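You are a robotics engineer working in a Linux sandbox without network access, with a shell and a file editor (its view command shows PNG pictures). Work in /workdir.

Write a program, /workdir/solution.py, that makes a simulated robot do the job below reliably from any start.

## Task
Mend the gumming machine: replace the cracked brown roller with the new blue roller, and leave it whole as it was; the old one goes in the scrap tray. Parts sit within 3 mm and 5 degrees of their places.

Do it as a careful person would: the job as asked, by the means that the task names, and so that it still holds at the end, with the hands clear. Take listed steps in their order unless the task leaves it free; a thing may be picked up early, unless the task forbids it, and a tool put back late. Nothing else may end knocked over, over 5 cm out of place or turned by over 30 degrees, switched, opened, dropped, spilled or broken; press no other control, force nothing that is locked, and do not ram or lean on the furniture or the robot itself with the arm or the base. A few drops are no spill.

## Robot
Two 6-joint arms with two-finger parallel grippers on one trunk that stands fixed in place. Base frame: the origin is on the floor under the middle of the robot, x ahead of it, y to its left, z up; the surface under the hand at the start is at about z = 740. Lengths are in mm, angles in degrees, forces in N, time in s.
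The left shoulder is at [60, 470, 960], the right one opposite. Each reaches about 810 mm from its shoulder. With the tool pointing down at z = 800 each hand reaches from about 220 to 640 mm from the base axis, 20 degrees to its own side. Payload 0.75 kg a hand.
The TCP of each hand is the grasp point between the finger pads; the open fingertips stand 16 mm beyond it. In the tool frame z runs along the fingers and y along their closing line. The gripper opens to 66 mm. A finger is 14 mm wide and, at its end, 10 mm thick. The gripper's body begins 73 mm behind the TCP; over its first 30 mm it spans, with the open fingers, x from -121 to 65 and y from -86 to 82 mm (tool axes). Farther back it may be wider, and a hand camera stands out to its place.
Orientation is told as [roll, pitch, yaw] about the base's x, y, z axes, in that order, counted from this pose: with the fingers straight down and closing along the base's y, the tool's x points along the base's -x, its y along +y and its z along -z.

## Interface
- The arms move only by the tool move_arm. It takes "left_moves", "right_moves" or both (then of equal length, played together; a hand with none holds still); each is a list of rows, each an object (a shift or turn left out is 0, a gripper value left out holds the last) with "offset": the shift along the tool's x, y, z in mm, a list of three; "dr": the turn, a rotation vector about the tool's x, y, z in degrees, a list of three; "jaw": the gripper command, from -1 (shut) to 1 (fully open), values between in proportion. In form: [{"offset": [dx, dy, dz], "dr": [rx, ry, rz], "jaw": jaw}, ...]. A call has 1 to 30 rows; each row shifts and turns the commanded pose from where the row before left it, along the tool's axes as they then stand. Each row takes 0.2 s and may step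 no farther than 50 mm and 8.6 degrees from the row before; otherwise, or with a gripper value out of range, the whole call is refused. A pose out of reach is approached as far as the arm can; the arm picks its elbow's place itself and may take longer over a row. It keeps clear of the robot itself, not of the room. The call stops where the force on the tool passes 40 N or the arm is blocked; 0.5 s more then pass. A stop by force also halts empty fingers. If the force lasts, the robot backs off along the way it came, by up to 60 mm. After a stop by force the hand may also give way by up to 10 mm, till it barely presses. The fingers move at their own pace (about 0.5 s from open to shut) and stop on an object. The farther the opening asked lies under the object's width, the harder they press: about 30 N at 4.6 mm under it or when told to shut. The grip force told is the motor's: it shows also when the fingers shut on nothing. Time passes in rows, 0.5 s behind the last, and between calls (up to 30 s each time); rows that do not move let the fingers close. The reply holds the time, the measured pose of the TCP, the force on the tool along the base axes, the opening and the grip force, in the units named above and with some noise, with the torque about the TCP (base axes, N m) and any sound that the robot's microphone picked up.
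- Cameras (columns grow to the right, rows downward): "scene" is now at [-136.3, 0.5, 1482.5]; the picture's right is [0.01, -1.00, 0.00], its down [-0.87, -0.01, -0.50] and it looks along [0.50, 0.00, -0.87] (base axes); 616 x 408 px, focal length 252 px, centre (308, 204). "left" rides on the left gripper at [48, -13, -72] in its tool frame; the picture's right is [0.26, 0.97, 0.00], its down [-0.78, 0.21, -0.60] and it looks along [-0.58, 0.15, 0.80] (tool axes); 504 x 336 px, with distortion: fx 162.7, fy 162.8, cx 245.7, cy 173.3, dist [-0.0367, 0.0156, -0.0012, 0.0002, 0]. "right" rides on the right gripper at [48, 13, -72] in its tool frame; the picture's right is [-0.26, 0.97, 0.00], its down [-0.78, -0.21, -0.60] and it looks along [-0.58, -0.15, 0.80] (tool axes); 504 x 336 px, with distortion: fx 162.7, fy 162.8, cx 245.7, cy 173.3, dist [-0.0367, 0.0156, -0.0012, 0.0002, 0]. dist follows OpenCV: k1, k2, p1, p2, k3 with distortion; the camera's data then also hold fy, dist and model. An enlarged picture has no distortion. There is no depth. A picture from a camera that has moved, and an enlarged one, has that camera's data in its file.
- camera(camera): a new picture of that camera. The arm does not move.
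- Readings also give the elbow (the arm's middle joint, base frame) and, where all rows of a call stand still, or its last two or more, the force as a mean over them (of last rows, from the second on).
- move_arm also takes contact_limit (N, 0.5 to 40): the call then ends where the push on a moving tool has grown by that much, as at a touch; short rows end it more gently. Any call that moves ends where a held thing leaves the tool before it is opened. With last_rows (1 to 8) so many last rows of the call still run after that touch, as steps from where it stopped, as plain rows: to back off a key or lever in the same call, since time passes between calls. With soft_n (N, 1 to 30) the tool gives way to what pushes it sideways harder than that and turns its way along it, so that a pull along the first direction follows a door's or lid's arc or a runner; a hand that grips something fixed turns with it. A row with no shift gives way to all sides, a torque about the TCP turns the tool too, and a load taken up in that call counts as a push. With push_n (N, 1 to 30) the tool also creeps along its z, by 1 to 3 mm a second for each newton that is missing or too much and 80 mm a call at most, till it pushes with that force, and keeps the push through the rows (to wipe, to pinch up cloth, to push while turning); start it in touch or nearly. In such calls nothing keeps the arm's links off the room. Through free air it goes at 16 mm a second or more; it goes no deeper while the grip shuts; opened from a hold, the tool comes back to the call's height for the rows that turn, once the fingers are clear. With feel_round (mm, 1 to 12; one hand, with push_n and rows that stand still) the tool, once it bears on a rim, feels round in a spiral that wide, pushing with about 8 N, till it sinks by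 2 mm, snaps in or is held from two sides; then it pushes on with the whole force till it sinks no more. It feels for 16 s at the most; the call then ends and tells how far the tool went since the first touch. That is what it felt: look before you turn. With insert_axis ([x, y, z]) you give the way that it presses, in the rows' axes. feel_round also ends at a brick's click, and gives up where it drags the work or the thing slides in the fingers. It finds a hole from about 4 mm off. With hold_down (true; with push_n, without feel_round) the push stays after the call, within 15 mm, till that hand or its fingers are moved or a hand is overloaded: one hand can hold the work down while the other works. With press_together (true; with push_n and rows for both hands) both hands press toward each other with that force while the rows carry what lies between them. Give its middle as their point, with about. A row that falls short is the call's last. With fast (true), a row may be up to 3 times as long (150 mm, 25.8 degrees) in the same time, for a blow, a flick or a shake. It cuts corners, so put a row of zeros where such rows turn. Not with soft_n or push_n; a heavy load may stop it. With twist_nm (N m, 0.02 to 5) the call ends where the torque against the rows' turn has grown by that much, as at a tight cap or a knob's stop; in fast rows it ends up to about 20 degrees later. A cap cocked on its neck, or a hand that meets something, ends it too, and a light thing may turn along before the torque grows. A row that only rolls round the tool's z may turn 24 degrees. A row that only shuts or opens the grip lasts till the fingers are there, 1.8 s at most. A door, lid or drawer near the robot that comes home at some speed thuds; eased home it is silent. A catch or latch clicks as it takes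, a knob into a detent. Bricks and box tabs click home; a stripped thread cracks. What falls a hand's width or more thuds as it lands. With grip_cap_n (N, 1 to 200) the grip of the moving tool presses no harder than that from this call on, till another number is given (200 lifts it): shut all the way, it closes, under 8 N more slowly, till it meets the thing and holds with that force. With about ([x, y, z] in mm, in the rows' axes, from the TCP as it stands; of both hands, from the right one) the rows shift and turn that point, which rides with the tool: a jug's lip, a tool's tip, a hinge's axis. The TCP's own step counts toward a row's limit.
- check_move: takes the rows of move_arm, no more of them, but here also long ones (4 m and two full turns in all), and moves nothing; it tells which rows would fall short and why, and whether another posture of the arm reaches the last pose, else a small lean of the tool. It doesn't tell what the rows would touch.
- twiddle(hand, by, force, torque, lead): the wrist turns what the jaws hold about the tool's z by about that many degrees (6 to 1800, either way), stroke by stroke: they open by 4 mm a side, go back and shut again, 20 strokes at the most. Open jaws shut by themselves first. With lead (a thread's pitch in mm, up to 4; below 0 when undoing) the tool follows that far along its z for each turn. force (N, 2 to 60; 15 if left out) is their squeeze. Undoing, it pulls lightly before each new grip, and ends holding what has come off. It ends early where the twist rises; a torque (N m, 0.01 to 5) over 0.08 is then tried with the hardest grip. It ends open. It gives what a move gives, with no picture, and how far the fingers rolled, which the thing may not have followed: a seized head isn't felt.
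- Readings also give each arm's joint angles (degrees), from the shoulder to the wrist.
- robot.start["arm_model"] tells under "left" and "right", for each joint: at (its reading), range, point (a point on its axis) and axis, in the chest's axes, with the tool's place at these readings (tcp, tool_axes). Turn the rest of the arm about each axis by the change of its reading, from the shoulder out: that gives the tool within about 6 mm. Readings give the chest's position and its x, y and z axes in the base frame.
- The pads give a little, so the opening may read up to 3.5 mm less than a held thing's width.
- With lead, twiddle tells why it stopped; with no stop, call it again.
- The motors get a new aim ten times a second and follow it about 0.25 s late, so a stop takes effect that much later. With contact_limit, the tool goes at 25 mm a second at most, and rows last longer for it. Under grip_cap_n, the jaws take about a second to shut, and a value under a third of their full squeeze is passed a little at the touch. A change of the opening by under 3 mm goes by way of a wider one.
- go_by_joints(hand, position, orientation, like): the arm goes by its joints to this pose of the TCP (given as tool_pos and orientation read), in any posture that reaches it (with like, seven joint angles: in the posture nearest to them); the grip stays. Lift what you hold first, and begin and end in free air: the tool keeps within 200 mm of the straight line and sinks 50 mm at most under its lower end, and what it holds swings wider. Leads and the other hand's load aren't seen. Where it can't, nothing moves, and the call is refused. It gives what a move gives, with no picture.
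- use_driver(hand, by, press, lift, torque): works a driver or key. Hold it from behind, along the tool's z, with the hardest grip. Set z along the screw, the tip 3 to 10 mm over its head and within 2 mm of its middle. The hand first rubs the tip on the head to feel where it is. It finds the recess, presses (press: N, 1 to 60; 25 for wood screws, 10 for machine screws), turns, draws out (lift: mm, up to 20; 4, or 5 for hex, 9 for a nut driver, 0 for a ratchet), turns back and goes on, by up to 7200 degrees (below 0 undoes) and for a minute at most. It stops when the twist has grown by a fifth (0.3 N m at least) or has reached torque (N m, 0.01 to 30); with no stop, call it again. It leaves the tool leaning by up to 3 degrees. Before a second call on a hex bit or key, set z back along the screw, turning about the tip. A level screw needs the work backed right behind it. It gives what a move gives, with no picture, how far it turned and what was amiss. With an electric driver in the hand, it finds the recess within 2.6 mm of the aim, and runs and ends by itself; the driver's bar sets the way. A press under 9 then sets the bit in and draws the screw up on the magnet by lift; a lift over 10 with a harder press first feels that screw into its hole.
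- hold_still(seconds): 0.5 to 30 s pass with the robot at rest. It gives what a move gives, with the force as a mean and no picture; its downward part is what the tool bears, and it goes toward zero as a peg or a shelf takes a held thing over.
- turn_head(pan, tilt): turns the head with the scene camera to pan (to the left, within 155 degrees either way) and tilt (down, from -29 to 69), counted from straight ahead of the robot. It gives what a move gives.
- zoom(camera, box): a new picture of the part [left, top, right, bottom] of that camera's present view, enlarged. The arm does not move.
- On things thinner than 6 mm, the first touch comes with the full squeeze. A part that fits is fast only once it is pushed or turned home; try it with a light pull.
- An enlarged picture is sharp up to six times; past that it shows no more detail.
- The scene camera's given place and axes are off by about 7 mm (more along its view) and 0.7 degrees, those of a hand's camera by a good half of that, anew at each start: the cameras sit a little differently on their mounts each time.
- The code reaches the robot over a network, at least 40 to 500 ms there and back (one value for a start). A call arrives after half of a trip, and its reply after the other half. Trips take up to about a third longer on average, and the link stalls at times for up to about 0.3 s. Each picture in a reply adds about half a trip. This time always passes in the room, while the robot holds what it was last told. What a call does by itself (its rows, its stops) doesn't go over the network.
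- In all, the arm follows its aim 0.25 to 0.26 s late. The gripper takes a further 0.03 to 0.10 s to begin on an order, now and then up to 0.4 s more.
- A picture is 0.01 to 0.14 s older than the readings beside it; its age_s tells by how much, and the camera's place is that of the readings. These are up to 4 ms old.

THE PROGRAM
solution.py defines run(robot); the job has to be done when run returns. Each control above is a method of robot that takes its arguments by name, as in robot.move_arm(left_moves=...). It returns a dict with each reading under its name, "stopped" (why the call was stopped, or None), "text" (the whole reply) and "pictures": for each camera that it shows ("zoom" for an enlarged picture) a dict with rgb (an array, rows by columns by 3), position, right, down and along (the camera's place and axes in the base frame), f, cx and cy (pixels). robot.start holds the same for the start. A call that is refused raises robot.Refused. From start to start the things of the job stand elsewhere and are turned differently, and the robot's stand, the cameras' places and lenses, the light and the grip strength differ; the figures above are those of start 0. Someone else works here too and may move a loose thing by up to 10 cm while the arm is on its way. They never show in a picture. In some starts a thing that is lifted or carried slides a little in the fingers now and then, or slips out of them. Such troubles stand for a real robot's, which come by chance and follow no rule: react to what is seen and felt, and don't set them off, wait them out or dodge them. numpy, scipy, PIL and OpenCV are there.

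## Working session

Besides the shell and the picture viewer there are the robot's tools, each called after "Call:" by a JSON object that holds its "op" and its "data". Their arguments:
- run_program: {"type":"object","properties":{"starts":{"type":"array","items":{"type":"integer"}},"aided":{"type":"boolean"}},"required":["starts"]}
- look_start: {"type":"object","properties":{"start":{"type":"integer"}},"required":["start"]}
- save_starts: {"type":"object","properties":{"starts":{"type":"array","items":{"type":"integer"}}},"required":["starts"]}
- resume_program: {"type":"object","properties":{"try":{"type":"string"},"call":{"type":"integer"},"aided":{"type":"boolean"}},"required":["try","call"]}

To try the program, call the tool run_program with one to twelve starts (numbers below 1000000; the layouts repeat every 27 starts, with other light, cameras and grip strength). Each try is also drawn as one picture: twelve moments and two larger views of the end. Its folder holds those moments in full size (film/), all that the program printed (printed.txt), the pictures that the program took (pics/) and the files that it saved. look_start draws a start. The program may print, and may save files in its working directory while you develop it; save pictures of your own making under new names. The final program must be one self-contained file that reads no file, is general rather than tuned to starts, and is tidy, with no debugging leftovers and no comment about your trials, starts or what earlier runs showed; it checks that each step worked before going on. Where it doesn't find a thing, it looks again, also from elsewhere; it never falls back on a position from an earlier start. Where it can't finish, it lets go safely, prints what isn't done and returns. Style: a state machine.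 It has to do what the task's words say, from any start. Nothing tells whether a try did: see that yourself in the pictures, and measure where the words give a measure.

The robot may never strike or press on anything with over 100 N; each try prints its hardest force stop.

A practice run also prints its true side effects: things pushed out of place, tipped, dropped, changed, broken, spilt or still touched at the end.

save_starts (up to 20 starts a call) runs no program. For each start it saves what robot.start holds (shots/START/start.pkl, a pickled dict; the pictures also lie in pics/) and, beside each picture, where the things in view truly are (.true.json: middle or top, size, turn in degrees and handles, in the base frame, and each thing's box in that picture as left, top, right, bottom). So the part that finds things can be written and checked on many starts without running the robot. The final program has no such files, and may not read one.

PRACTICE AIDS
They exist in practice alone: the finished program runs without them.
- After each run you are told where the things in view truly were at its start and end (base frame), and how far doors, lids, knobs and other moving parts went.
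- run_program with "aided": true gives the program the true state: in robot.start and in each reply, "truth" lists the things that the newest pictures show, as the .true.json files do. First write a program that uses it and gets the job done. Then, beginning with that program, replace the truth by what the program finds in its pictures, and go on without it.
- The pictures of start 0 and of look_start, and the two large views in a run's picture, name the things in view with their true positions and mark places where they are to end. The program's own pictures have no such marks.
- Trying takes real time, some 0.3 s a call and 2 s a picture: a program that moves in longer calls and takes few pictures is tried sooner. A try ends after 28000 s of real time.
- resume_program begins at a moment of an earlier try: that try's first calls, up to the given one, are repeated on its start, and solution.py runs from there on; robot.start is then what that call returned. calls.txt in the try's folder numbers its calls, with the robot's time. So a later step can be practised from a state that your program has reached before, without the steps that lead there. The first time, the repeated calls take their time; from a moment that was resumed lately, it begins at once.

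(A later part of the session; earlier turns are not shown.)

```bash
cd /workdir; sed -n '/^13[0-9][0-9] CARRY/,$p' runs/014_start2/log.txt | awk '$1>=1360 && $1<=1530' | cut -c1-210 | head -220
```

```text
1360     creep [-18.  294.7  35.7] miss [ 0.  -0.1  0.2 -0.1  0.2  0.1] F [-2.3  0.9  2.6] lift 0.0 op 56.0
1361 LIFT ('blue roller', 'left')
1362     creep [-19.  296.4  31.4] miss [-1.5  1.1 -3.8  0.2  0.4 -0.4] F [ 4.4 -3.  -8.8] lift 2.5 op 35.0
1363     creep [-19.  296.   34.4] miss [-1.5  0.7 -3.   0.1  0.3 -0.4] F [ 2.2 -1.4 -8.7] lift 3.8 op 35.0
1364     creep [-18.5 295.9  38.8] miss [-1.   0.7 -1.6  0.   0.2 -0.2] F [ 2.4 -0.2 -9.2] lift 4.8 op 35.0
1365     creep [-17.5 295.4  42.2] miss [-0.   0.2  0.8 -0.   0.  -0. ] F [ 3.2 -0.8 -8.3] lift 5.2 op 35.0
1366 CARRY ('blue roller', 'left')
1369   fit [541, 542] blue roller sc 0.62 blu0.81/112 mac0.60/422 tra0.52/114 res0.67/29 x [ 0.9  0.4  0.6  0.1  0.   0.1 -0.1  0.2  0.3 -0.2 -0.1] err[-0.4 -0.4  0.7 -0.2] 1.7s
1369 ALIGN ('blue roller', 'left')
1371     nudge [ -1.6   1.1 136.7] miss [-1.5  1.  -4.3  0.5  0.4  0.2] F [-1.5  2.  -8. ] lift 2.5 op 35.0
1372     nudge [ -0.7   1.2 137.5] miss [-0.6  1.1 -3.5  0.5  0.2  0.1] F [-1.3  1.7 -7.5] lift 2.5 op 35.0
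1373     nudge [  0.1  -0.4 141.1] miss [ 0.2 -0.4  0.1  0.1 -0.   0.1] F [-0.6 -0.7 -6.6] lift 2.5 op 35.0
1375   fit [543, 544] blue roller sc 0.66 blu0.80/114 mac0.66/397 tra0.52/113 res0.67/29 x [ 0.3  0.2  0.2 -0.   0.4  0.2 -0.   0.3 -0.  -0.  -0. ] err[-0.2 -0.6  0.1  0.2] 1.7s
1375 INSERT ('blue roller', 'left')
1376     creep [  1.4  -0.  138.4] miss [ 1.4 -0.1  0.3  0.1 -0.3  0.3] F [ 4.2 -6.5 -5.1] lift 2.5 op 35.0
1377     creep [  0.9  -0.3 136.4] miss [ 0.9 -0.3  1.  -0.1 -0.3  0.1] F [  6.3 -10.6  -5.1] lift 2.5 op 35.0
1378     creep [  0.6  -1.  134.7] miss [ 0.5 -1.   1.3 -0.3 -0.3 -0.1] F [  5.4 -10.1  -3.7] lift 2.2 op 35.0
1379     creep [  0.6  -1.3 134.3] miss [ 0.5 -1.3  1.3 -0.4 -0.4 -0.1] F [ 4.9 -7.8 -3.7] lift 1.8 op 35.0
1380     creep [  0.3  -0.3 132.9] miss [ 0.2 -0.3 -0.1 -0.2 -0.4 -0.1] F [ 5.8 -9.3 -4. ] lift 1.5 op 35.0
1381     creep [ -0.3  -0.1 125.7] miss [-0.3 -0.1 -1.2  0.2 -0.  -0.1] F [-0.8  2.5 -1.1] lift 1.6 op 35.0
1382     creep [  1.7  -1.4 124.6] miss [ 1.6 -1.4  5.  -0.4 -0.6  0. ] F [ 2.2 -3.  -1.5] lift 2.4 op 35.0
1383     creep [  0.1   0.5 118.4] miss [-0.   0.5 -0.2 -0.2 -0.4  0.2] F [ 0.8 -1.9 -1.1] lift 0.6 op 35.0
1384     creep [  0.1   0.5 109.3] miss [ 0.   0.4 -3.1  0.1 -0.2  0.1] F [-2.8  3.3 -2. ] lift 1.0 op 35.0
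1385     creep [  0.4  -0.6 104.6] miss [ 0.3 -0.6  1.3 -0.1 -0.3 -0. ] F [-3.9  5.  -1.8] lift 2.4 op 35.0
1386     creep [ 1.1 -0.6 99.7] miss [ 1.  -0.6  1.1  0.1 -0.4 -0.1] F [-2.2  3.4 -0.6] lift 2.2 op 35.0
1387     creep [ 0.5 -1.  96.9] miss [ 0.5 -1.   3.2 -0.2 -0.5  0.1] F [-0.7  0.5 -1.9] lift 2.0 op 35.0
1388     creep [ 0.2  0.4 89.3] miss [ 0.2  0.3 -1.6  0.6 -0.3 -0.1] F [-5.3  9.1 -0.3] lift 0.9 op 35.0
1389     creep [ 0.7 -1.2 87.2] miss [ 0.6 -1.2  4.  -0.2 -0.6 -0.1] F [ 1.1 -2.6 -1.4] lift 1.8 op 35.0
1390     creep [ 0.1  0.4 80.2] miss [ 0.1  0.4 -1.   0.3 -0.3 -0.1] F [-5.3  9.1 -1.2] lift 0.5 op 35.0
1391     creep [ 0.5 -0.5 75.3] miss [ 0.4 -0.5  1.1 -0.  -0.3 -0.1] F [ 1.  -1.5 -0.4] lift 1.1 op 35.0
1392     creep [ 0.3 -0.6 70.4] miss [ 0.2 -0.6  1.1 -0.1 -0.3 -0. ] F [ 0.6 -1.8  0.4] lift 0.9 op 35.0
1393     creep [ 0.1  0.5 65.3] miss [ 0.1  0.5  0.9  0.2 -0.2 -0. ] F [-4.1  7.8 -0.2] lift 0.7 op 35.0
1394     creep [ 0.3  0.7 60.2] miss [ 0.3  0.6  0.9  0.4 -0.3 -0.1] F [-2.2  4.   0.8] lift 0.6 op 35.0
1395     creep [ 0.2  0.5 53.4] miss [ 0.1  0.4 -0.8  0.5 -0.3 -0.1] F [-1.   3.5  0.5] lift 0.5 op 35.0
1397   fit [545, 546] blue roller sc 0.71 blu0.77/75 mac0.74/355 tra0.62/167 res0.82/14 x [ 0.1  0.3 -0.4 -0.4 -0.1 -0.3 -0.  -0.2 -0.  -0.1 -0.1] err[-0.4  0.1 -0.3 -0.2] 1.8s
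1398     creep [ 1.2  0.  49.9] miss [ 1.  -0.   0.1 -0.2 -0.9 -0.3] F [ 2.9 -4.3 -1.3] lift 2.5 op 35.0
1399     creep [ 0.5  0.9 47.5] miss [ 0.4  0.9  0.7 -0.  -0.7 -0.2] F [-5.7  9.  -0.6] lift 2.6 op 35.0
1400     creep [ 0.6 -0.1 46.4] miss [ 0.4 -0.1  2.  -0.4 -0.6 -0.1] F [-1.7  3.4  0.7] lift 2.5 op 35.0
1401     creep [ 0.5 -0.1 46.1] miss [ 0.3 -0.1  2.7 -0.3 -0.6 -0.2] F [-6.1  9.6  1.9] lift 1.8 op 35.0
1402     creep [ 0.7 -0.2 45.9] miss [ 0.5 -0.2  2.8 -0.3 -0.8 -0.2] F [-4.8  8.1  4.9] lift 0.9 op 35.0
1403     creep [ 0.6 -0.2 46. ] miss [ 0.4 -0.2  3.2 -0.3 -0.8 -0.2] F [-4.3  9.2  5.3] lift -0.1 op 35.0
1404     creep [ 0.6 -0.1 46. ] miss [ 0.4 -0.2  3.1 -0.2 -1.  -0.1] F [-4.6  9.9  5.6] lift -1.3 op 35.0
1405     creep [ 0.7 -0.2 45.9] miss [ 0.5 -0.3  3.  -0.2 -1.1 -0.1] F [ 3.2 -4.1 11.3] lift -2.3 op 35.0
1405 RELEASE ('blue roller', 'left')
1408 SURVEY 
1410   fit [547] blue roller sc 0.81 blu0.82/100 x [-0.   0.  -0.1] err[-0.  -0.2  0.   0. ] 0.5s
1411   fit [548] tray sc 0.54 tra0.55/120 x [-0. -0. -0.] err[-3.7  1.5 -0.3] 0.5s
1411   fit [549] rest sc 0.70 res0.71/144 x [-2.1  0.1 -0.2] err[  0.7  -0.4 -10.   -0.5] 0.5s
1411   fit [550] brown roller sc 0.25 bro0.27/18 x [-0.   0.4 -0. ] err[-1.8 -0.3  0.4  0. ] 0.5s
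1411   fit [551] brown roller sc 0.25 bro0.27/18 x [-0.   0.4 -0. ] err[-1.8 -0.3  0.4  0. ] 0.4s
1412   fit [552] brown roller sc 0.64 bro0.65/126 x [10.8 -1.4 -4.3  1.2  0.5] err[ 1.3 -2.3 -4.3  0.3] 0.5s
1412   fit [553] brown roller sc 0.59 bro0.60/128 x [-0.2 -0.2 -0.1 -0.1 -0.1] err[-2.2 -0.3  0.4  0.1] 0.5s
1412   fit [554] steel roller sc 0.70 ste0.75/32 x [-0.  -0.1 -0. ] err[-0.4 -0.2  0.  -0.1] 0.3s
1412   fit [555] pipe sc 0.78 pip0.80/62 x [0.4 0.1 0.2] err[ 1.6 -0.2  0.   1.2] 0.4s
1412   fit [556] left cap sc 0.65 lef0.74/15 x [-0. -0.  0.] err[-0.7 -0.3  0.   0.6] 0.3s
1412   fit [557] right cap sc 0.74 rig0.85/13 x [0. 0. 0.] err[-1.5  0.4  0.   0.4] 0.3s
1412   pose brown roller [ -38.2 -228.3   22.4] -89.8 err[-2.2 -0.3  0.4  0.1]
1412   pose steel roller [-146.4  -10.2   15. ] 0.1 err[-0.4 -0.2  0.  -0.1]
1412   pose pipe [-145.4  316.8    9. ] -12.6 err[ 1.6 -0.2  0.   1.2]
1412   pose left cap [-128.7  152.7   12. ] -29.2 err[-0.7 -0.3  0.   0.6]
1412   pose right cap [-88.5   6.4  12. ] -89.4 err[-1.5  0.4  0.   0.4]
1412   pose tray [ -29.7 -236.5    0. ] -91.1 err[-3.7  1.5 -0.3]
1412   pose rest [-19.3 297.6   0. ] -16.3 err[  0.7  -0.4 -10.   -0.5]
1412   pose blue roller [-0.  -0.2 46. ] 0.2 err[-0.  -0.2  0.   0. ]
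1412 CHOOSE 
1412  move steel roller right cost 2.9 take [-146.4   -8.4   20.7   90.1    0.     8. ] put [ 0.   1.9 84.7 90.2 -0.   8. ] 0.1s
1412 REACH ('steel roller', 'right')
1415   fit [558] steel roller sc 0.72 ste0.84/62 mac0.58/62 res0.72/151 blu0.89/16 x [-2.1 -0.5  0.5  0.2 -0.5 -0.4 -2.9 -0.1  0.3 -0.4 -0.3] err[-3.3 -0.3  0.3 -0.4] 1.0s
1417   fit [559] steel roller sc 0.63 ste0.63/56 mac0.67/47 res0.62/131 x [ 0.3 -0.5  0.3 -0.2 -0.2  0.2  2.  -0.1  0.6 -0.6 -0. ] err[-1.3 -0.5  0.9 -0.4] 1.0s
1417 GRASP ('steel roller', 'right')
1420     nudge [-146.2   -7.8   26.5] miss [ 1.4  0.7  0.1 -0.4 -0.1  0.4] F [ 1.8  0.7 -0.2] lift 0.0 op 49.9
1421     nudge [-147.9   -8.    26.3] miss [-0.3  0.3 -0.2 -0.5  0.3  0. ] F [2.4 2.7 0.2] lift 0.0 op 49.9
1422     creep [-146.5   -6.6   23.6] miss [ 1.   1.8  2.1 -0.1  0.1 -0.1] F [ 0.8 -0.7  2.6] lift 0.0 op 49.9
1423     creep [-147.3   -7.8   21.5] miss [-0.   0.7 -0.   0.   0.   0. ] F [3.  3.1 1.1] lift -0.7 op 49.9
1424 LIFT ('steel roller', 'right')
1425     creep [-147.6   -9.9   23.8] miss [-0.7  0.4  2.1  0.   0.1  0. ] F [ 2.2  5.  -7.3] lift 4.5 op 28.8
1426     creep [-146.   -10.4   28.7] miss [ 0.8  0.1  1.2  0.1 -0.4  0.3] F [ 3.1  4.9 -8.2] lift 3.4 op 28.8
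1427 CARRY ('steel roller', 'right')
1430   fit [560, 561] steel roller sc 0.71 ste0.87/144 mac0.67/430 tra0.49/109 res0.83/39 blu0.85/116 x [-0.2  0.3 -0.1  0.2  0.  -0.8  0.1  0.2 -0.7  0.6  0. ] err[-0.7  0.5  1.9 -0.1] 2.6s
1430 ALIGN ('steel roller', 'right')
1432     nudge [  0.8  -0.1 141.3] miss [ 1.  -0.1  0.4 -0.4  0.4 -0.2] F [-5.7 -6.4 -3.7] lift 4.5 op 28.8
1433     nudge [ -0.3   0.8 141.2] miss [-0.1  0.7  0.1 -0.3  0.7 -0.1] F [-9.9 -9.6 -3.9] lift 4.5 op 28.8
1434     nudge [  0.    0.6 141. ] miss [ 0.2  0.5 -0.1 -0.4  0.7  0. ] F [-8.6 -9.8 -4.2] lift 4.5 op 28.8
1436   fit [562, 563] steel roller sc 0.70 ste0.83/147 mac0.69/394 tra0.48/111 res0.86/53 blu0.72/114 x [-0.3  0.  -0.4  0.   0.  -0.6 -0.1 -0.1  0.1 -0.1 -0.1] err[-1.1  0.2  1.5  0. ] 2.3s
1436 INSERT ('steel roller', 'right')
1437     creep [  0.    0.1 137.2] miss [ 0.4 -0.  -0.4 -0.7  0.7 -0.2] F [-2.9 -4.4 -3.3] lift 4.5 op 28.8
1438     creep [  0.2   0.4 135.2] miss [ 0.6  0.4  1.1 -0.6  0.6 -0.2] F [-0.3 -0.6 -1.5] lift 4.8 op 28.8
1439     creep [  0.5   0.3 132.4] miss [ 0.8  0.3 -0.5 -0.6  0.5 -0.2] F [ 1.   1.6 -1. ] lift 4.5 op 28.8
1440     creep [ -0.2  -0.5 125.3] miss [ 0.  -0.5 -1.  -0.6  0.5  0.1] F [ 3.   2.9 -0.9] lift 4.9 op 28.8
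1441     creep [  0.2  -0.1 120.9] miss [ 0.3 -0.1  1.6 -0.3  0.3  0.1] F [ 2.9  2.4 -0.8] lift 5.6 op 28.8
1442     creep [  0.7   0.3 118.3] miss [ 0.8  0.3  3.4 -0.1  0.1  0.1] F [ 1.6  0.6 -0.8] lift 5.2 op 28.8
1443     creep [ -0.1  -0.5 111.5] miss [-0.1 -0.5 -0.8 -0.2  0.2  0.1] F [ 0.6  1.6 -0.8] lift 4.0 op 28.8
1444     creep [  0.    0.2 108.2] miss [ 0.1  0.1  2.6 -0.   0.2 -0. ] F [-1.2 -0.2  0.8] lift 4.6 op 28.8
1445     creep [ -0.6   0.4 101.4] miss [-0.6  0.3 -0.9  0.1  0.2  0. ] F [ 1.   1.  -0.9] lift 3.8 op 28.8
1446     creep [-0.2  0.4 95.9] miss [-0.2  0.3  0.3  0.   0.2 -0. ] F [-0.3 -0.9 -0.5] lift 4.3 op 28.8
1447     creep [-0.1  0.5 90.6] miss [-0.   0.5  0.6  0.1  0.1 -0.2] F [ 0.5  0.4 -0.6] lift 4.4 op 28.8
1448     creep [-0.4  0.1 86.1] miss [-0.4  0.   0.1  0.   0.1  0. ] F [-0.8  1.1  0. ] lift 4.3 op 28.8
1450   fit [564, 565] steel roller sc 0.63 ste0.48/100 mac0.66/471 tra0.49/111 res0.86/53 blu0.73/73 x [-0.3 -0.5  0.4  0.1 -0.2 -0.   0.  -1.1  1.6  2.3  0.1] err[-0.4 -2.2  3.1  0.2] 2.5s
1450   fit [566, 567] steel roller sc 0.63 ste0.49/102 mac0.66/471 tra0.49/111 res0.86/52 blu0.72/75 x [-0.2 -0.3  0.7 -0.2  0.1 -0.1  0.  -1.4  1.3  2.7  0.2] err[-0.5 -2.5  3.8  0.2] 2.4s
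1450   fit [568, 569] steel roller sc 0.63 ste0.48/100 mac0.66/471 tra0.49/111 res0.86/53 blu0.73/73 x [-0.3 -0.5  0.5  0.1 -0.2 -0.   0.  -1.2  1.6  2.3  0.1] err[-0.4 -2.3  3.2  0.2] 2.6s
1450   fit [570, 571] steel roller sc 0.62 ste0.48/100 mac0.65/473 tra0.49/111 res0.86/52 blu0.72/74 x [-0.1 -0.2  0.5 -0.1  0.1 -0.   0.  -1.5  1.2  2.8  0.2] err[-0.5 -2.5  3.9  0.2] 2.5s
1451     nudge [-0.5 -0.7 87. ] miss [-0.6 -0.7  0.7  0.6  0.1  0. ] F [ -8.9 -12.5  -2.3] lift 4.5 op 28.8
1452     nudge [-0.1 -0.8 86.4] miss [-0.2 -0.8  0.3  0.3  0.1  0. ] F [-1.3 -1.   0.6] lift 4.5 op 28.8
1453     nudge [-0.1 -0.8 86.4] miss [-0.2 -0.8  0.3  0.3  0.1  0. ] F [-3.7 -4.1  2. ] lift 4.5 op 28.8
1454     nudge [ 0.2 -0.6 86.2] miss [ 0.1 -0.6  0.1  0.3  0.1  0. ] F [-2.6 -4.4  1.7] lift 4.5 op 28.8
1456   fit [572, 573] steel roller sc 0.65 ste0.47/100 mac0.68/444 tra0.50/111 res0.88/53 blu0.77/73 x [-0.2 -0.4  1.1 -0.4  0.7 -0.  -0.   0.1  1.5  2.7  0.1] err[-1.  -2.6  6.1 -0. ] 2.6s
1456   fit [574, 575] steel roller sc 0.65 ste0.49/101 mac0.68/444 tra0.50/111 res0.88/53 blu0.77/73 x [-0.1 -0.4  0.8 -0.3  0.6  0.  -0.   0.3  1.7  2.6  0.1] err[-1.  -2.6  6.6  0.1] 2.6s
1456   fit [576, 577] steel roller sc 0.65 ste0.49/105 mac0.68/444 tra0.50/111 res0.88/53 blu0.77/73 x [-0.2 -0.4  1.1 -0.4  0.7 -0.  -0.   0.1  1.6  2.7  0. ] err[-1.  -2.6  6.2 -0. ] 2.6s
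1456   fit [578, 579] steel roller sc 0.65 ste0.46/105 mac0.68/445 tra0.50/111 res0.87/52 blu0.77/73 x [-0.1 -0.2  0.6 -0.2  0.4  0.  -0.   0.4  1.7  2.7  0.1] err[-1.  -2.6  6.8  0. ] 2.6s
1457     nudge [ 0.1 -0.1 88.5] miss [-0.1 -0.1  2.   1.   0.1  0.2] F [-10.8 -14.   -0.2] lift 4.5 op 28.8
1458     nudge [ 0.1 -0.1 88.5] miss [-0.1 -0.2  2.   0.9  0.2  0.2] F [ -8.5 -10.8   0.8] lift 4.5 op 28.8
1459     nudge [-0.  -0.2 88. ] miss [-0.2 -0.3  1.5  0.9  0.2  0.1] F [-4.1 -6.6  2.7] lift 4.5 op 28.8
1460     nudge [-0.1 -0.2 87.9] miss [-0.3 -0.3  1.4  0.9  0.2  0.1] F [-4.  -6.4  2.3] lift 4.5 op 28.8
1462   fit [580, 581] steel roller sc 0.64 ste0.43/102 mac0.67/445 tra0.51/111 res0.88/52 blu0.74/75 x [-0.3 -0.5  0.6 -0.4  0.6 -0.   0.  -0.3  0.7  2.5  0. ] err[-1.1 -2.5  7.4 -0.1] 2.5s
1462   fit [582, 583] steel roller sc 0.64 ste0.44/103 mac0.67/446 tra0.51/111 res0.88/53 blu0.74/75 x [-0.2 -0.4  0.5 -0.4  0.5  0.   0.  -0.4  1.1  2.5  0.1] err[-1.  -2.8  8.   0. ] 2.4s
1462   fit [584, 585] steel roller sc 0.64 ste0.45/104 mac0.67/445 tra0.51/111 res0.88/53 blu0.74/75 x [-0.3 -0.5  0.6 -0.4  0.6 -0.   0.  -0.3  0.7  2.2  0. ] err[-1.1 -2.5  7.4 -0.1] 2.5s
1462   fit [586, 587] steel roller sc 0.64 ste0.45/103 mac0.67/446 tra0.51/111 res0.87/53 blu0.74/75 x [-0.1 -0.3  0.3 -0.2  0.3  0.   0.  -1.   0.7  2.9  0.1] err[-1.  -3.7  7.7  0. ] 2.5s
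1463     nudge [ 0.5 -0.3 88. ] miss [ 0.2 -0.4  1.5  1.   0.3  0.3] F [-10.9 -15.4  -1.2] lift 4.5 op 28.8
1464     nudge [ 0.3 -0.6 87.9] miss [ 0.  -0.7  1.4  1.   0.3  0.3] F [-6.5 -9.1  2.6] lift 4.5 op 28.8
1465     nudge [ 0.  -0.7 87.7] miss [-0.1 -0.6  1.6  0.5 -0.4  0.3] F [-2.4 -3.4  1.3] lift 4.5 op 28.8
1466     nudge [ 0.3 -0.6 86.7] miss [ 0.2 -0.5  0.7  0.4 -0.5  0.3] F [-6.5 -9.2  1.1] lift 4.5 op 28.8
1467     creep [ 0.1 -0.6 86.6] miss [ 0.1 -0.5  2.8  0.5 -0.5  0.2] F [-3.1 -3.   2.4] lift 4.5 op 28.8
1468     creep [ 0.1 -0.8 85.2] miss [-0.  -0.6  1.5  0.5 -0.6  0.3] F [4.1 3.8 8.3] lift 3.5 op 28.8
1469     creep [-0.  -0.8 85.2] miss [-0.1 -0.6  2.9  0.6 -0.8  0.3] F [3.3 4.4 8.8] lift 3.0 op 28.8
1470     creep [-0.1 -1.  85.2] miss [-0.2 -0.7  2.9  0.8 -1.   0.3] F [ 3.6  2.1 11.4] lift 1.9 op 28.8
1471     creep [ 0.6 -0.2 85.2] miss [ 0.6 -0.1  3.   0.2 -0.5  0.1] F [-10.5 -14.1   5.7] lift 0.8 op 28.8
1472     creep [ 0.4 -0.9 85.3] miss [ 0.4 -0.8  3.2  0.2 -0.5  0.1] F [ 0.8  0.7 12. ] lift -0.3 op 28.8
1473     creep [ 0.4 -0.9 85.3] miss [ 0.4 -0.8  3.1  0.2 -0.5  0.1] F [-1.1 -2.2 14. ] lift -1.4 op 28.8
1474     creep [ 0.3 -0.9 85.3] miss [ 0.3 -0.8  3.1  0.3 -0.5  0.1] F [-2.4 -3.4 13. ] lift -2.5 op 28.8
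1474 RELEASE ('steel roller', 'right')
1477 SURVEY 
1479   fit [588] steel roller sc 0.85 ste0.87/90 x [-2.1 -0.3 -0.1] err[-1.  -4.   0.7  0. ] 0.3s
1480   fit [589] tray sc 0.54 tra0.55/120 x [ 0.  0. -0.] err[-3.7  1.5 -0.3] 0.5s
1480   fit [590] rest sc 0.71 res0.72/141 x [-0.5 -0.  -0. ] err[  0.2  -0.3 -10.   -0.6] 0.5s
1480   fit [591] brown roller sc 0.25 bro0.28/18 x [-0.   0.4 -0. ] err[-1.8 -0.3  0.4  0. ] 0.5s
1480   fit [592] brown roller sc 0.25 bro0.28/18 x [-0.   0.4 -0. ] err[-1.8 -0.2  0.4  0. ] 0.5s
1481   fit [593] brown roller sc 0.64 bro0.65/126 x [10.8 -1.4 -4.2  1.1  0.5] err[ 1.3 -2.3 -4.2  0.3] 0.6s
1481   fit [594] brown roller sc 0.60 bro0.61/128 x [-0.1 -0.2 -0.1 -0.1 -0.1] err[-2.2 -0.3  0.4  0.1] 0.4s
1481   fit [595] pipe sc 0.77 pip0.79/61 x [0.1 0.  0. ] err[ 1.7 -0.2  0.   1.2] 0.4s
1481   fit [596] left cap sc 0.64 lef0.73/15 x [0. 0. 0.] err[-0.7 -0.3  0.   0.6] 0.2s
1481   fit [597] right cap sc 0.74 rig0.86/13 x [-0. -0. -0.] err[-1.5  0.4  0.   0.4] 0.3s
1481   pose brown roller [ -38.2 -228.3   22.4] -89.7 err[-2.2 -0.3  0.4  0.1]
1481   pose steel roller [-0.  -3.  78.7] 0.2 err[-1.  -4.   0.7  0. ]
1481   pose pipe [-145.3  316.8    9. ] -12.6 err[ 1.7 -0.2  0.   1.2]
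1481   pose left cap [-128.7  152.7   12. ] -29.2 err[-0.7 -0.3  0.   0.6]
1481   pose right cap [-88.5   6.4  12. ] -89.4 err[-1.5  0.4  0.   0.4]
1481   pose tray [ -29.7 -236.5    0. ] -91.1 err[-3.7  1.5 -0.3]
1481   pose rest [-19.8 297.7   0. ] -16.4 err[  0.2  -0.3 -10.   -0.6]
1481   pose blue roller [-0.  -0.2 46. ] 0.2 err[-0.  -0.2  0.   0. ]
1481 CHOOSE 
1481  move steel roller right cost 3.6 take [ -0.   -7.1  83.5 -89.8   0.    7.9] put [ -0.   -4.1  83.8 -89.8   0.    8. ] 0.1s
1481 REACH ('steel roller', 'right')
1484   fit [598] machine sc 0.52 mac0.56/156 ste0.55/70 tra0.57/167 blu0.00/27 x [-0.2 -0.3  0.6  0.9 -0.5 -0.2]  0.9s
1484   fit [599] machine sc 0.52 mac0.56/157 ste0.54/70 tra0.57/167 blu0.00/27 x [-0.1 -0.2  0.3  0.6 -0.3 -0.1]  1.0s
1484   fit [600] machine sc 0.53 mac0.56/156 ste0.55/70 tra0.57/167 blu0.00/27 x [-0.2 -0.4  0.6  0.9 -0.5 -0.1]  0.9s
1484   fit [601] machine sc 0.53 mac0.58/156 ste0.55/70 tra0.58/167 blu0.00/27 x [-0.1 -0.1  0.2  0.3 -0.2 -0. ]  1.0s
1486   fit [602] machine sc 0.36 mac0.37/120 ste0.47/70 tra0.38/102 blu0.00/26 x [-0.1 -0.7  0.9 -0.2  0.8 -0.1]  1.0s
1486   fit [603] machine sc 0.36 mac0.37/122 ste0.45/71 tra0.39/100 blu0.00/26 x [-0.  -0.5  0.7 -0.   0.6 -0.1]  0.9s
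1486   fit [604] machine sc 0.36 mac0.37/120 ste0.47/70 tra0.38/102 blu0.00/26 x [-0.1 -0.8  0.9 -0.2  0.8 -0.1]  1.0s
1486   fit [605] machine sc 0.36 mac0.36/123 ste0.44/72 tra0.41/99 blu0.00/26 x [ 0.  -0.4  0.4  0.   0.4 -0.1]  1.0s
1486 GRASP ('steel roller', 'right')
1489     creep [-0.2 -8.2 82. ] miss [-0.3 -1.  -1.9  0.  -0.4  0. ] F [3.2 2.9 0.7] lift 0.0 op 50.2
1490 LIFT ('steel roller', 'right')
1491     creep [ 1.4 -1.9 87.1] miss [ 0.9  0.8  2.9 -0.5  0.3  0. ] F [-9.1 -9.7 -3.3] lift 4.5 op 28.9
1492     creep [ 0.5 -3.5 87.9] miss [ 0.  -0.9 -4.8 -1.1  0.6 -0.2] F [ 0.4 -1.7 -6.4] lift 3.1 op 28.9
1493     creep [ 1.3 -1.7 92.4] miss [ 0.9  0.9 -1.1 -1.1  0.5 -0.4] F [-3.5 -3.  -6.9] lift 5.0 op 28.9
1494     creep [ 1.3 -2.  92.5] miss [ 0.7  0.9 -5.4 -0.9  0.  -0. ] F [ 9.6 10.9 -6.6] lift 5.3 op 28.9
1495     creep [ 1.1 -1.7 95.1] miss [ 0.5  1.2 -3.  -0.7 -0.1  0.1] F [ 4.   4.9 -8.1] lift 7.5 op 28.9
1496     creep [  1.2  -1.8 102.1] miss [ 0.8  1.1  1.5 -0.7 -0.2  0. ] F [ 0.4  0.5 -8.6] lift 8.6 op 28.9
1497     creep [  1.3  -2.4 109.1] miss [ 0.8  0.5  1.5 -0.8 -0.3 -0.3] F [ 2.1  0.9 -7.8] lift 7.9 op 28.9
1498     creep [  1.1  -2.4 114.4] miss [ 0.5  0.5 -0.1 -0.7 -0.3 -0.1] F [ 2.7  2.6 -7.3] lift 7.3 op 28.9
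1499     creep [  0.8  -2.2 118.9] miss [ 0.3  0.7 -0.9 -0.9 -0.2 -0.1] F [-0.4  1.5 -7.3] lift 7.3 op 28.9
1500     creep [  0.4  -2.8 125.2] miss [-0.1  0.1  0.9 -0.8 -0.3 -0. ] F [ 1.2  0.  -7. ] lift 7.7 op 28.9
1501     creep [  0.9  -3.2 131.1] miss [ 0.4 -0.2  0.5 -0.8 -0.6  0.1] F [ 1.1  1.3 -6.8] lift 7.3 op 28.9
1502     creep [  2.   -3.4 137.2] miss [ 1.4 -0.3  0.8 -0.8 -0.8  0. ] F [ 1.4  1.2 -7.3] lift 7.1 op 28.9
1503     creep [  2.   -3.2 141.8] miss [ 1.4 -0.2 -0.6 -0.9 -0.8  0.1] F [ 2.   1.1 -7.2] lift 6.9 op 28.9
1504     creep [  3.4  -0.  150.2] miss [ 2.8  3.   6.8 -0.3 -1.  -0.2] F [-2.7 -2.2 -6.8] lift 7.2 op 28.9
1505 CARRY ('steel roller', 'right')
1508   fit [606, 607] steel roller sc 0.66 ste0.77/159 mac0.62/409 tra0.57/148 res0.87/28 blu0.70/117 x [-0.3  0.7 -0.7 -0.4 -0.9 -0.2  0.1 -1.   0.2  0.1 -0.1] err[ 0.1  0.1  0.6 -0.2] 2.3s
1508 ALIGN ('steel roller', 'right')
1510     nudge [ -1.8  -0.3 139.9] miss [-1.6 -0.3 -0.8 -0.5  0.2  0.1] F [-8.  -8.2 -4.7] lift 4.5 op 28.9
1511     nudge [  0.4   0.4 140.2] miss [ 0.5  0.5 -0.5 -0.2 -0.3  0.2] F [ 3.1  2.5 -2.9] lift 4.5 op 28.9
1512     nudge [  0.3   0.1 140.1] miss [ 0.5  0.2 -0.5 -0.3 -0.3  0.2] F [-1.5 -2.1 -3.3] lift 4.5 op 28.9
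1513     nudge [  0.3   0.1 140. ] miss [ 0.5  0.2 -0.6 -0.3 -0.3  0.2] F [-2.3 -2.8 -3.2] lift 4.5 op 28.9
1514     nudge [  0.4   0.1 140. ] miss [ 0.6  0.2 -0.6 -0.3 -0.3  0.2] F [-1.4 -1.8 -3.9] lift 4.5 op 28.9
1515     nudge [  0.4  -0.  140. ] miss [ 0.6  0.1 -0.6 -0.3 -0.3  0.2] F [-1.9 -2.9 -3.5] lift 4.5 op 28.9
1517   fit [608, 609] steel roller sc 0.69 ste0.77/153 mac0.67/401 tra0.59/159 res0.90/28 blu0.72/114 x [-0.1 -0.1 -0.5 -0.2 -0.2  0.5  0.1 -0.9  1.2 -0.4  0.1] err[ 0.3 -0.1  0.5  0.5] 2.7s
1517 INSERT ('steel roller', 'right')
1518     creep [  0.6  -0.5 138. ] miss [ 0.6 -0.4  0.5 -0.1 -0.4 -0.2] F [ 2.7  3.2 -2.3] lift 4.5 op 28.9
1519     creep [ -0.6  -0.1 133.8] miss [-0.6 -0.  -1.3  0.2 -0.2  0.2] F [ 4.   5.2 -2.6] lift 4.5 op 28.9
1520     creep [  0.5   0.8 129.5] miss [ 0.5  0.9  1.6  0.2 -0.2 -0. ] F [-4.4 -3.8 -2.8] lift 5.1 op 28.9
1521     creep [  0.3  -0.1 123.2] miss [ 0.4 -0.2 -0.  -0.3  0.  -0.2] F [-3.9 -4.2 -3.6] lift 4.7 op 28.9
1522     creep [  1.    0.5 120.5] miss [ 1.1  0.6  3.2  0.1 -0.4  0.1] F [ 3.3  3.9 -1.8] lift 5.0 op 28.9
1523     creep [  1.3   0.6 118. ] miss [ 1.3  0.7  3.5  0.3 -0.5  0.1] F [ 2.4  2.7 -1.3] lift 4.0 op 28.9
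1524     creep [ -0.5  -1.4 106.8] miss [-0.5 -1.5 -5.  -0.3  0.3  0. ] F [-5.5 -5.5 -3.6] lift 2.8 op 28.9
1525     creep [  0.7   0.4 105.2] miss [ 0.6  0.4  4.1  0.4 -0.  -0. ] F [ 1.9  1.9 -1. ] lift 5.1 op 28.9
1526     creep [-0.2 -0.7 97.8] miss [-0.2 -0.8 -1.5 -0.   0.5 -0.1] F [-2.8 -3.5 -1.6] lift 3.6 op 28.9
1527     creep [ 0.7  0.5 95.7] miss [ 0.6  0.4  3.5  0.5  0.1 -0.1] F [-0.1  1.7 -0.1] lift 4.4 op 28.9
1528     creep [-0.1 -0.4 88.1] miss [-0.2 -0.6 -1.8  0.1  0.6 -0.1] F [-1.2 -1.3 -0.8] lift 3.1 op 28.9
1529     creep [ 0.8  0.1 87.4] miss [ 0.7  0.   1.   0.4  0.3 -0.1] F [ 1.   2.5 -0.7] lift 4.0 op 28.9
1530     creep [-0.1 -0.8 85.2] miss [-0.3 -0.9 -1.2  0.3  0.4 -0.1] F [ 3.1  4.2 -2.5] lift 3.7 op 28.9
```

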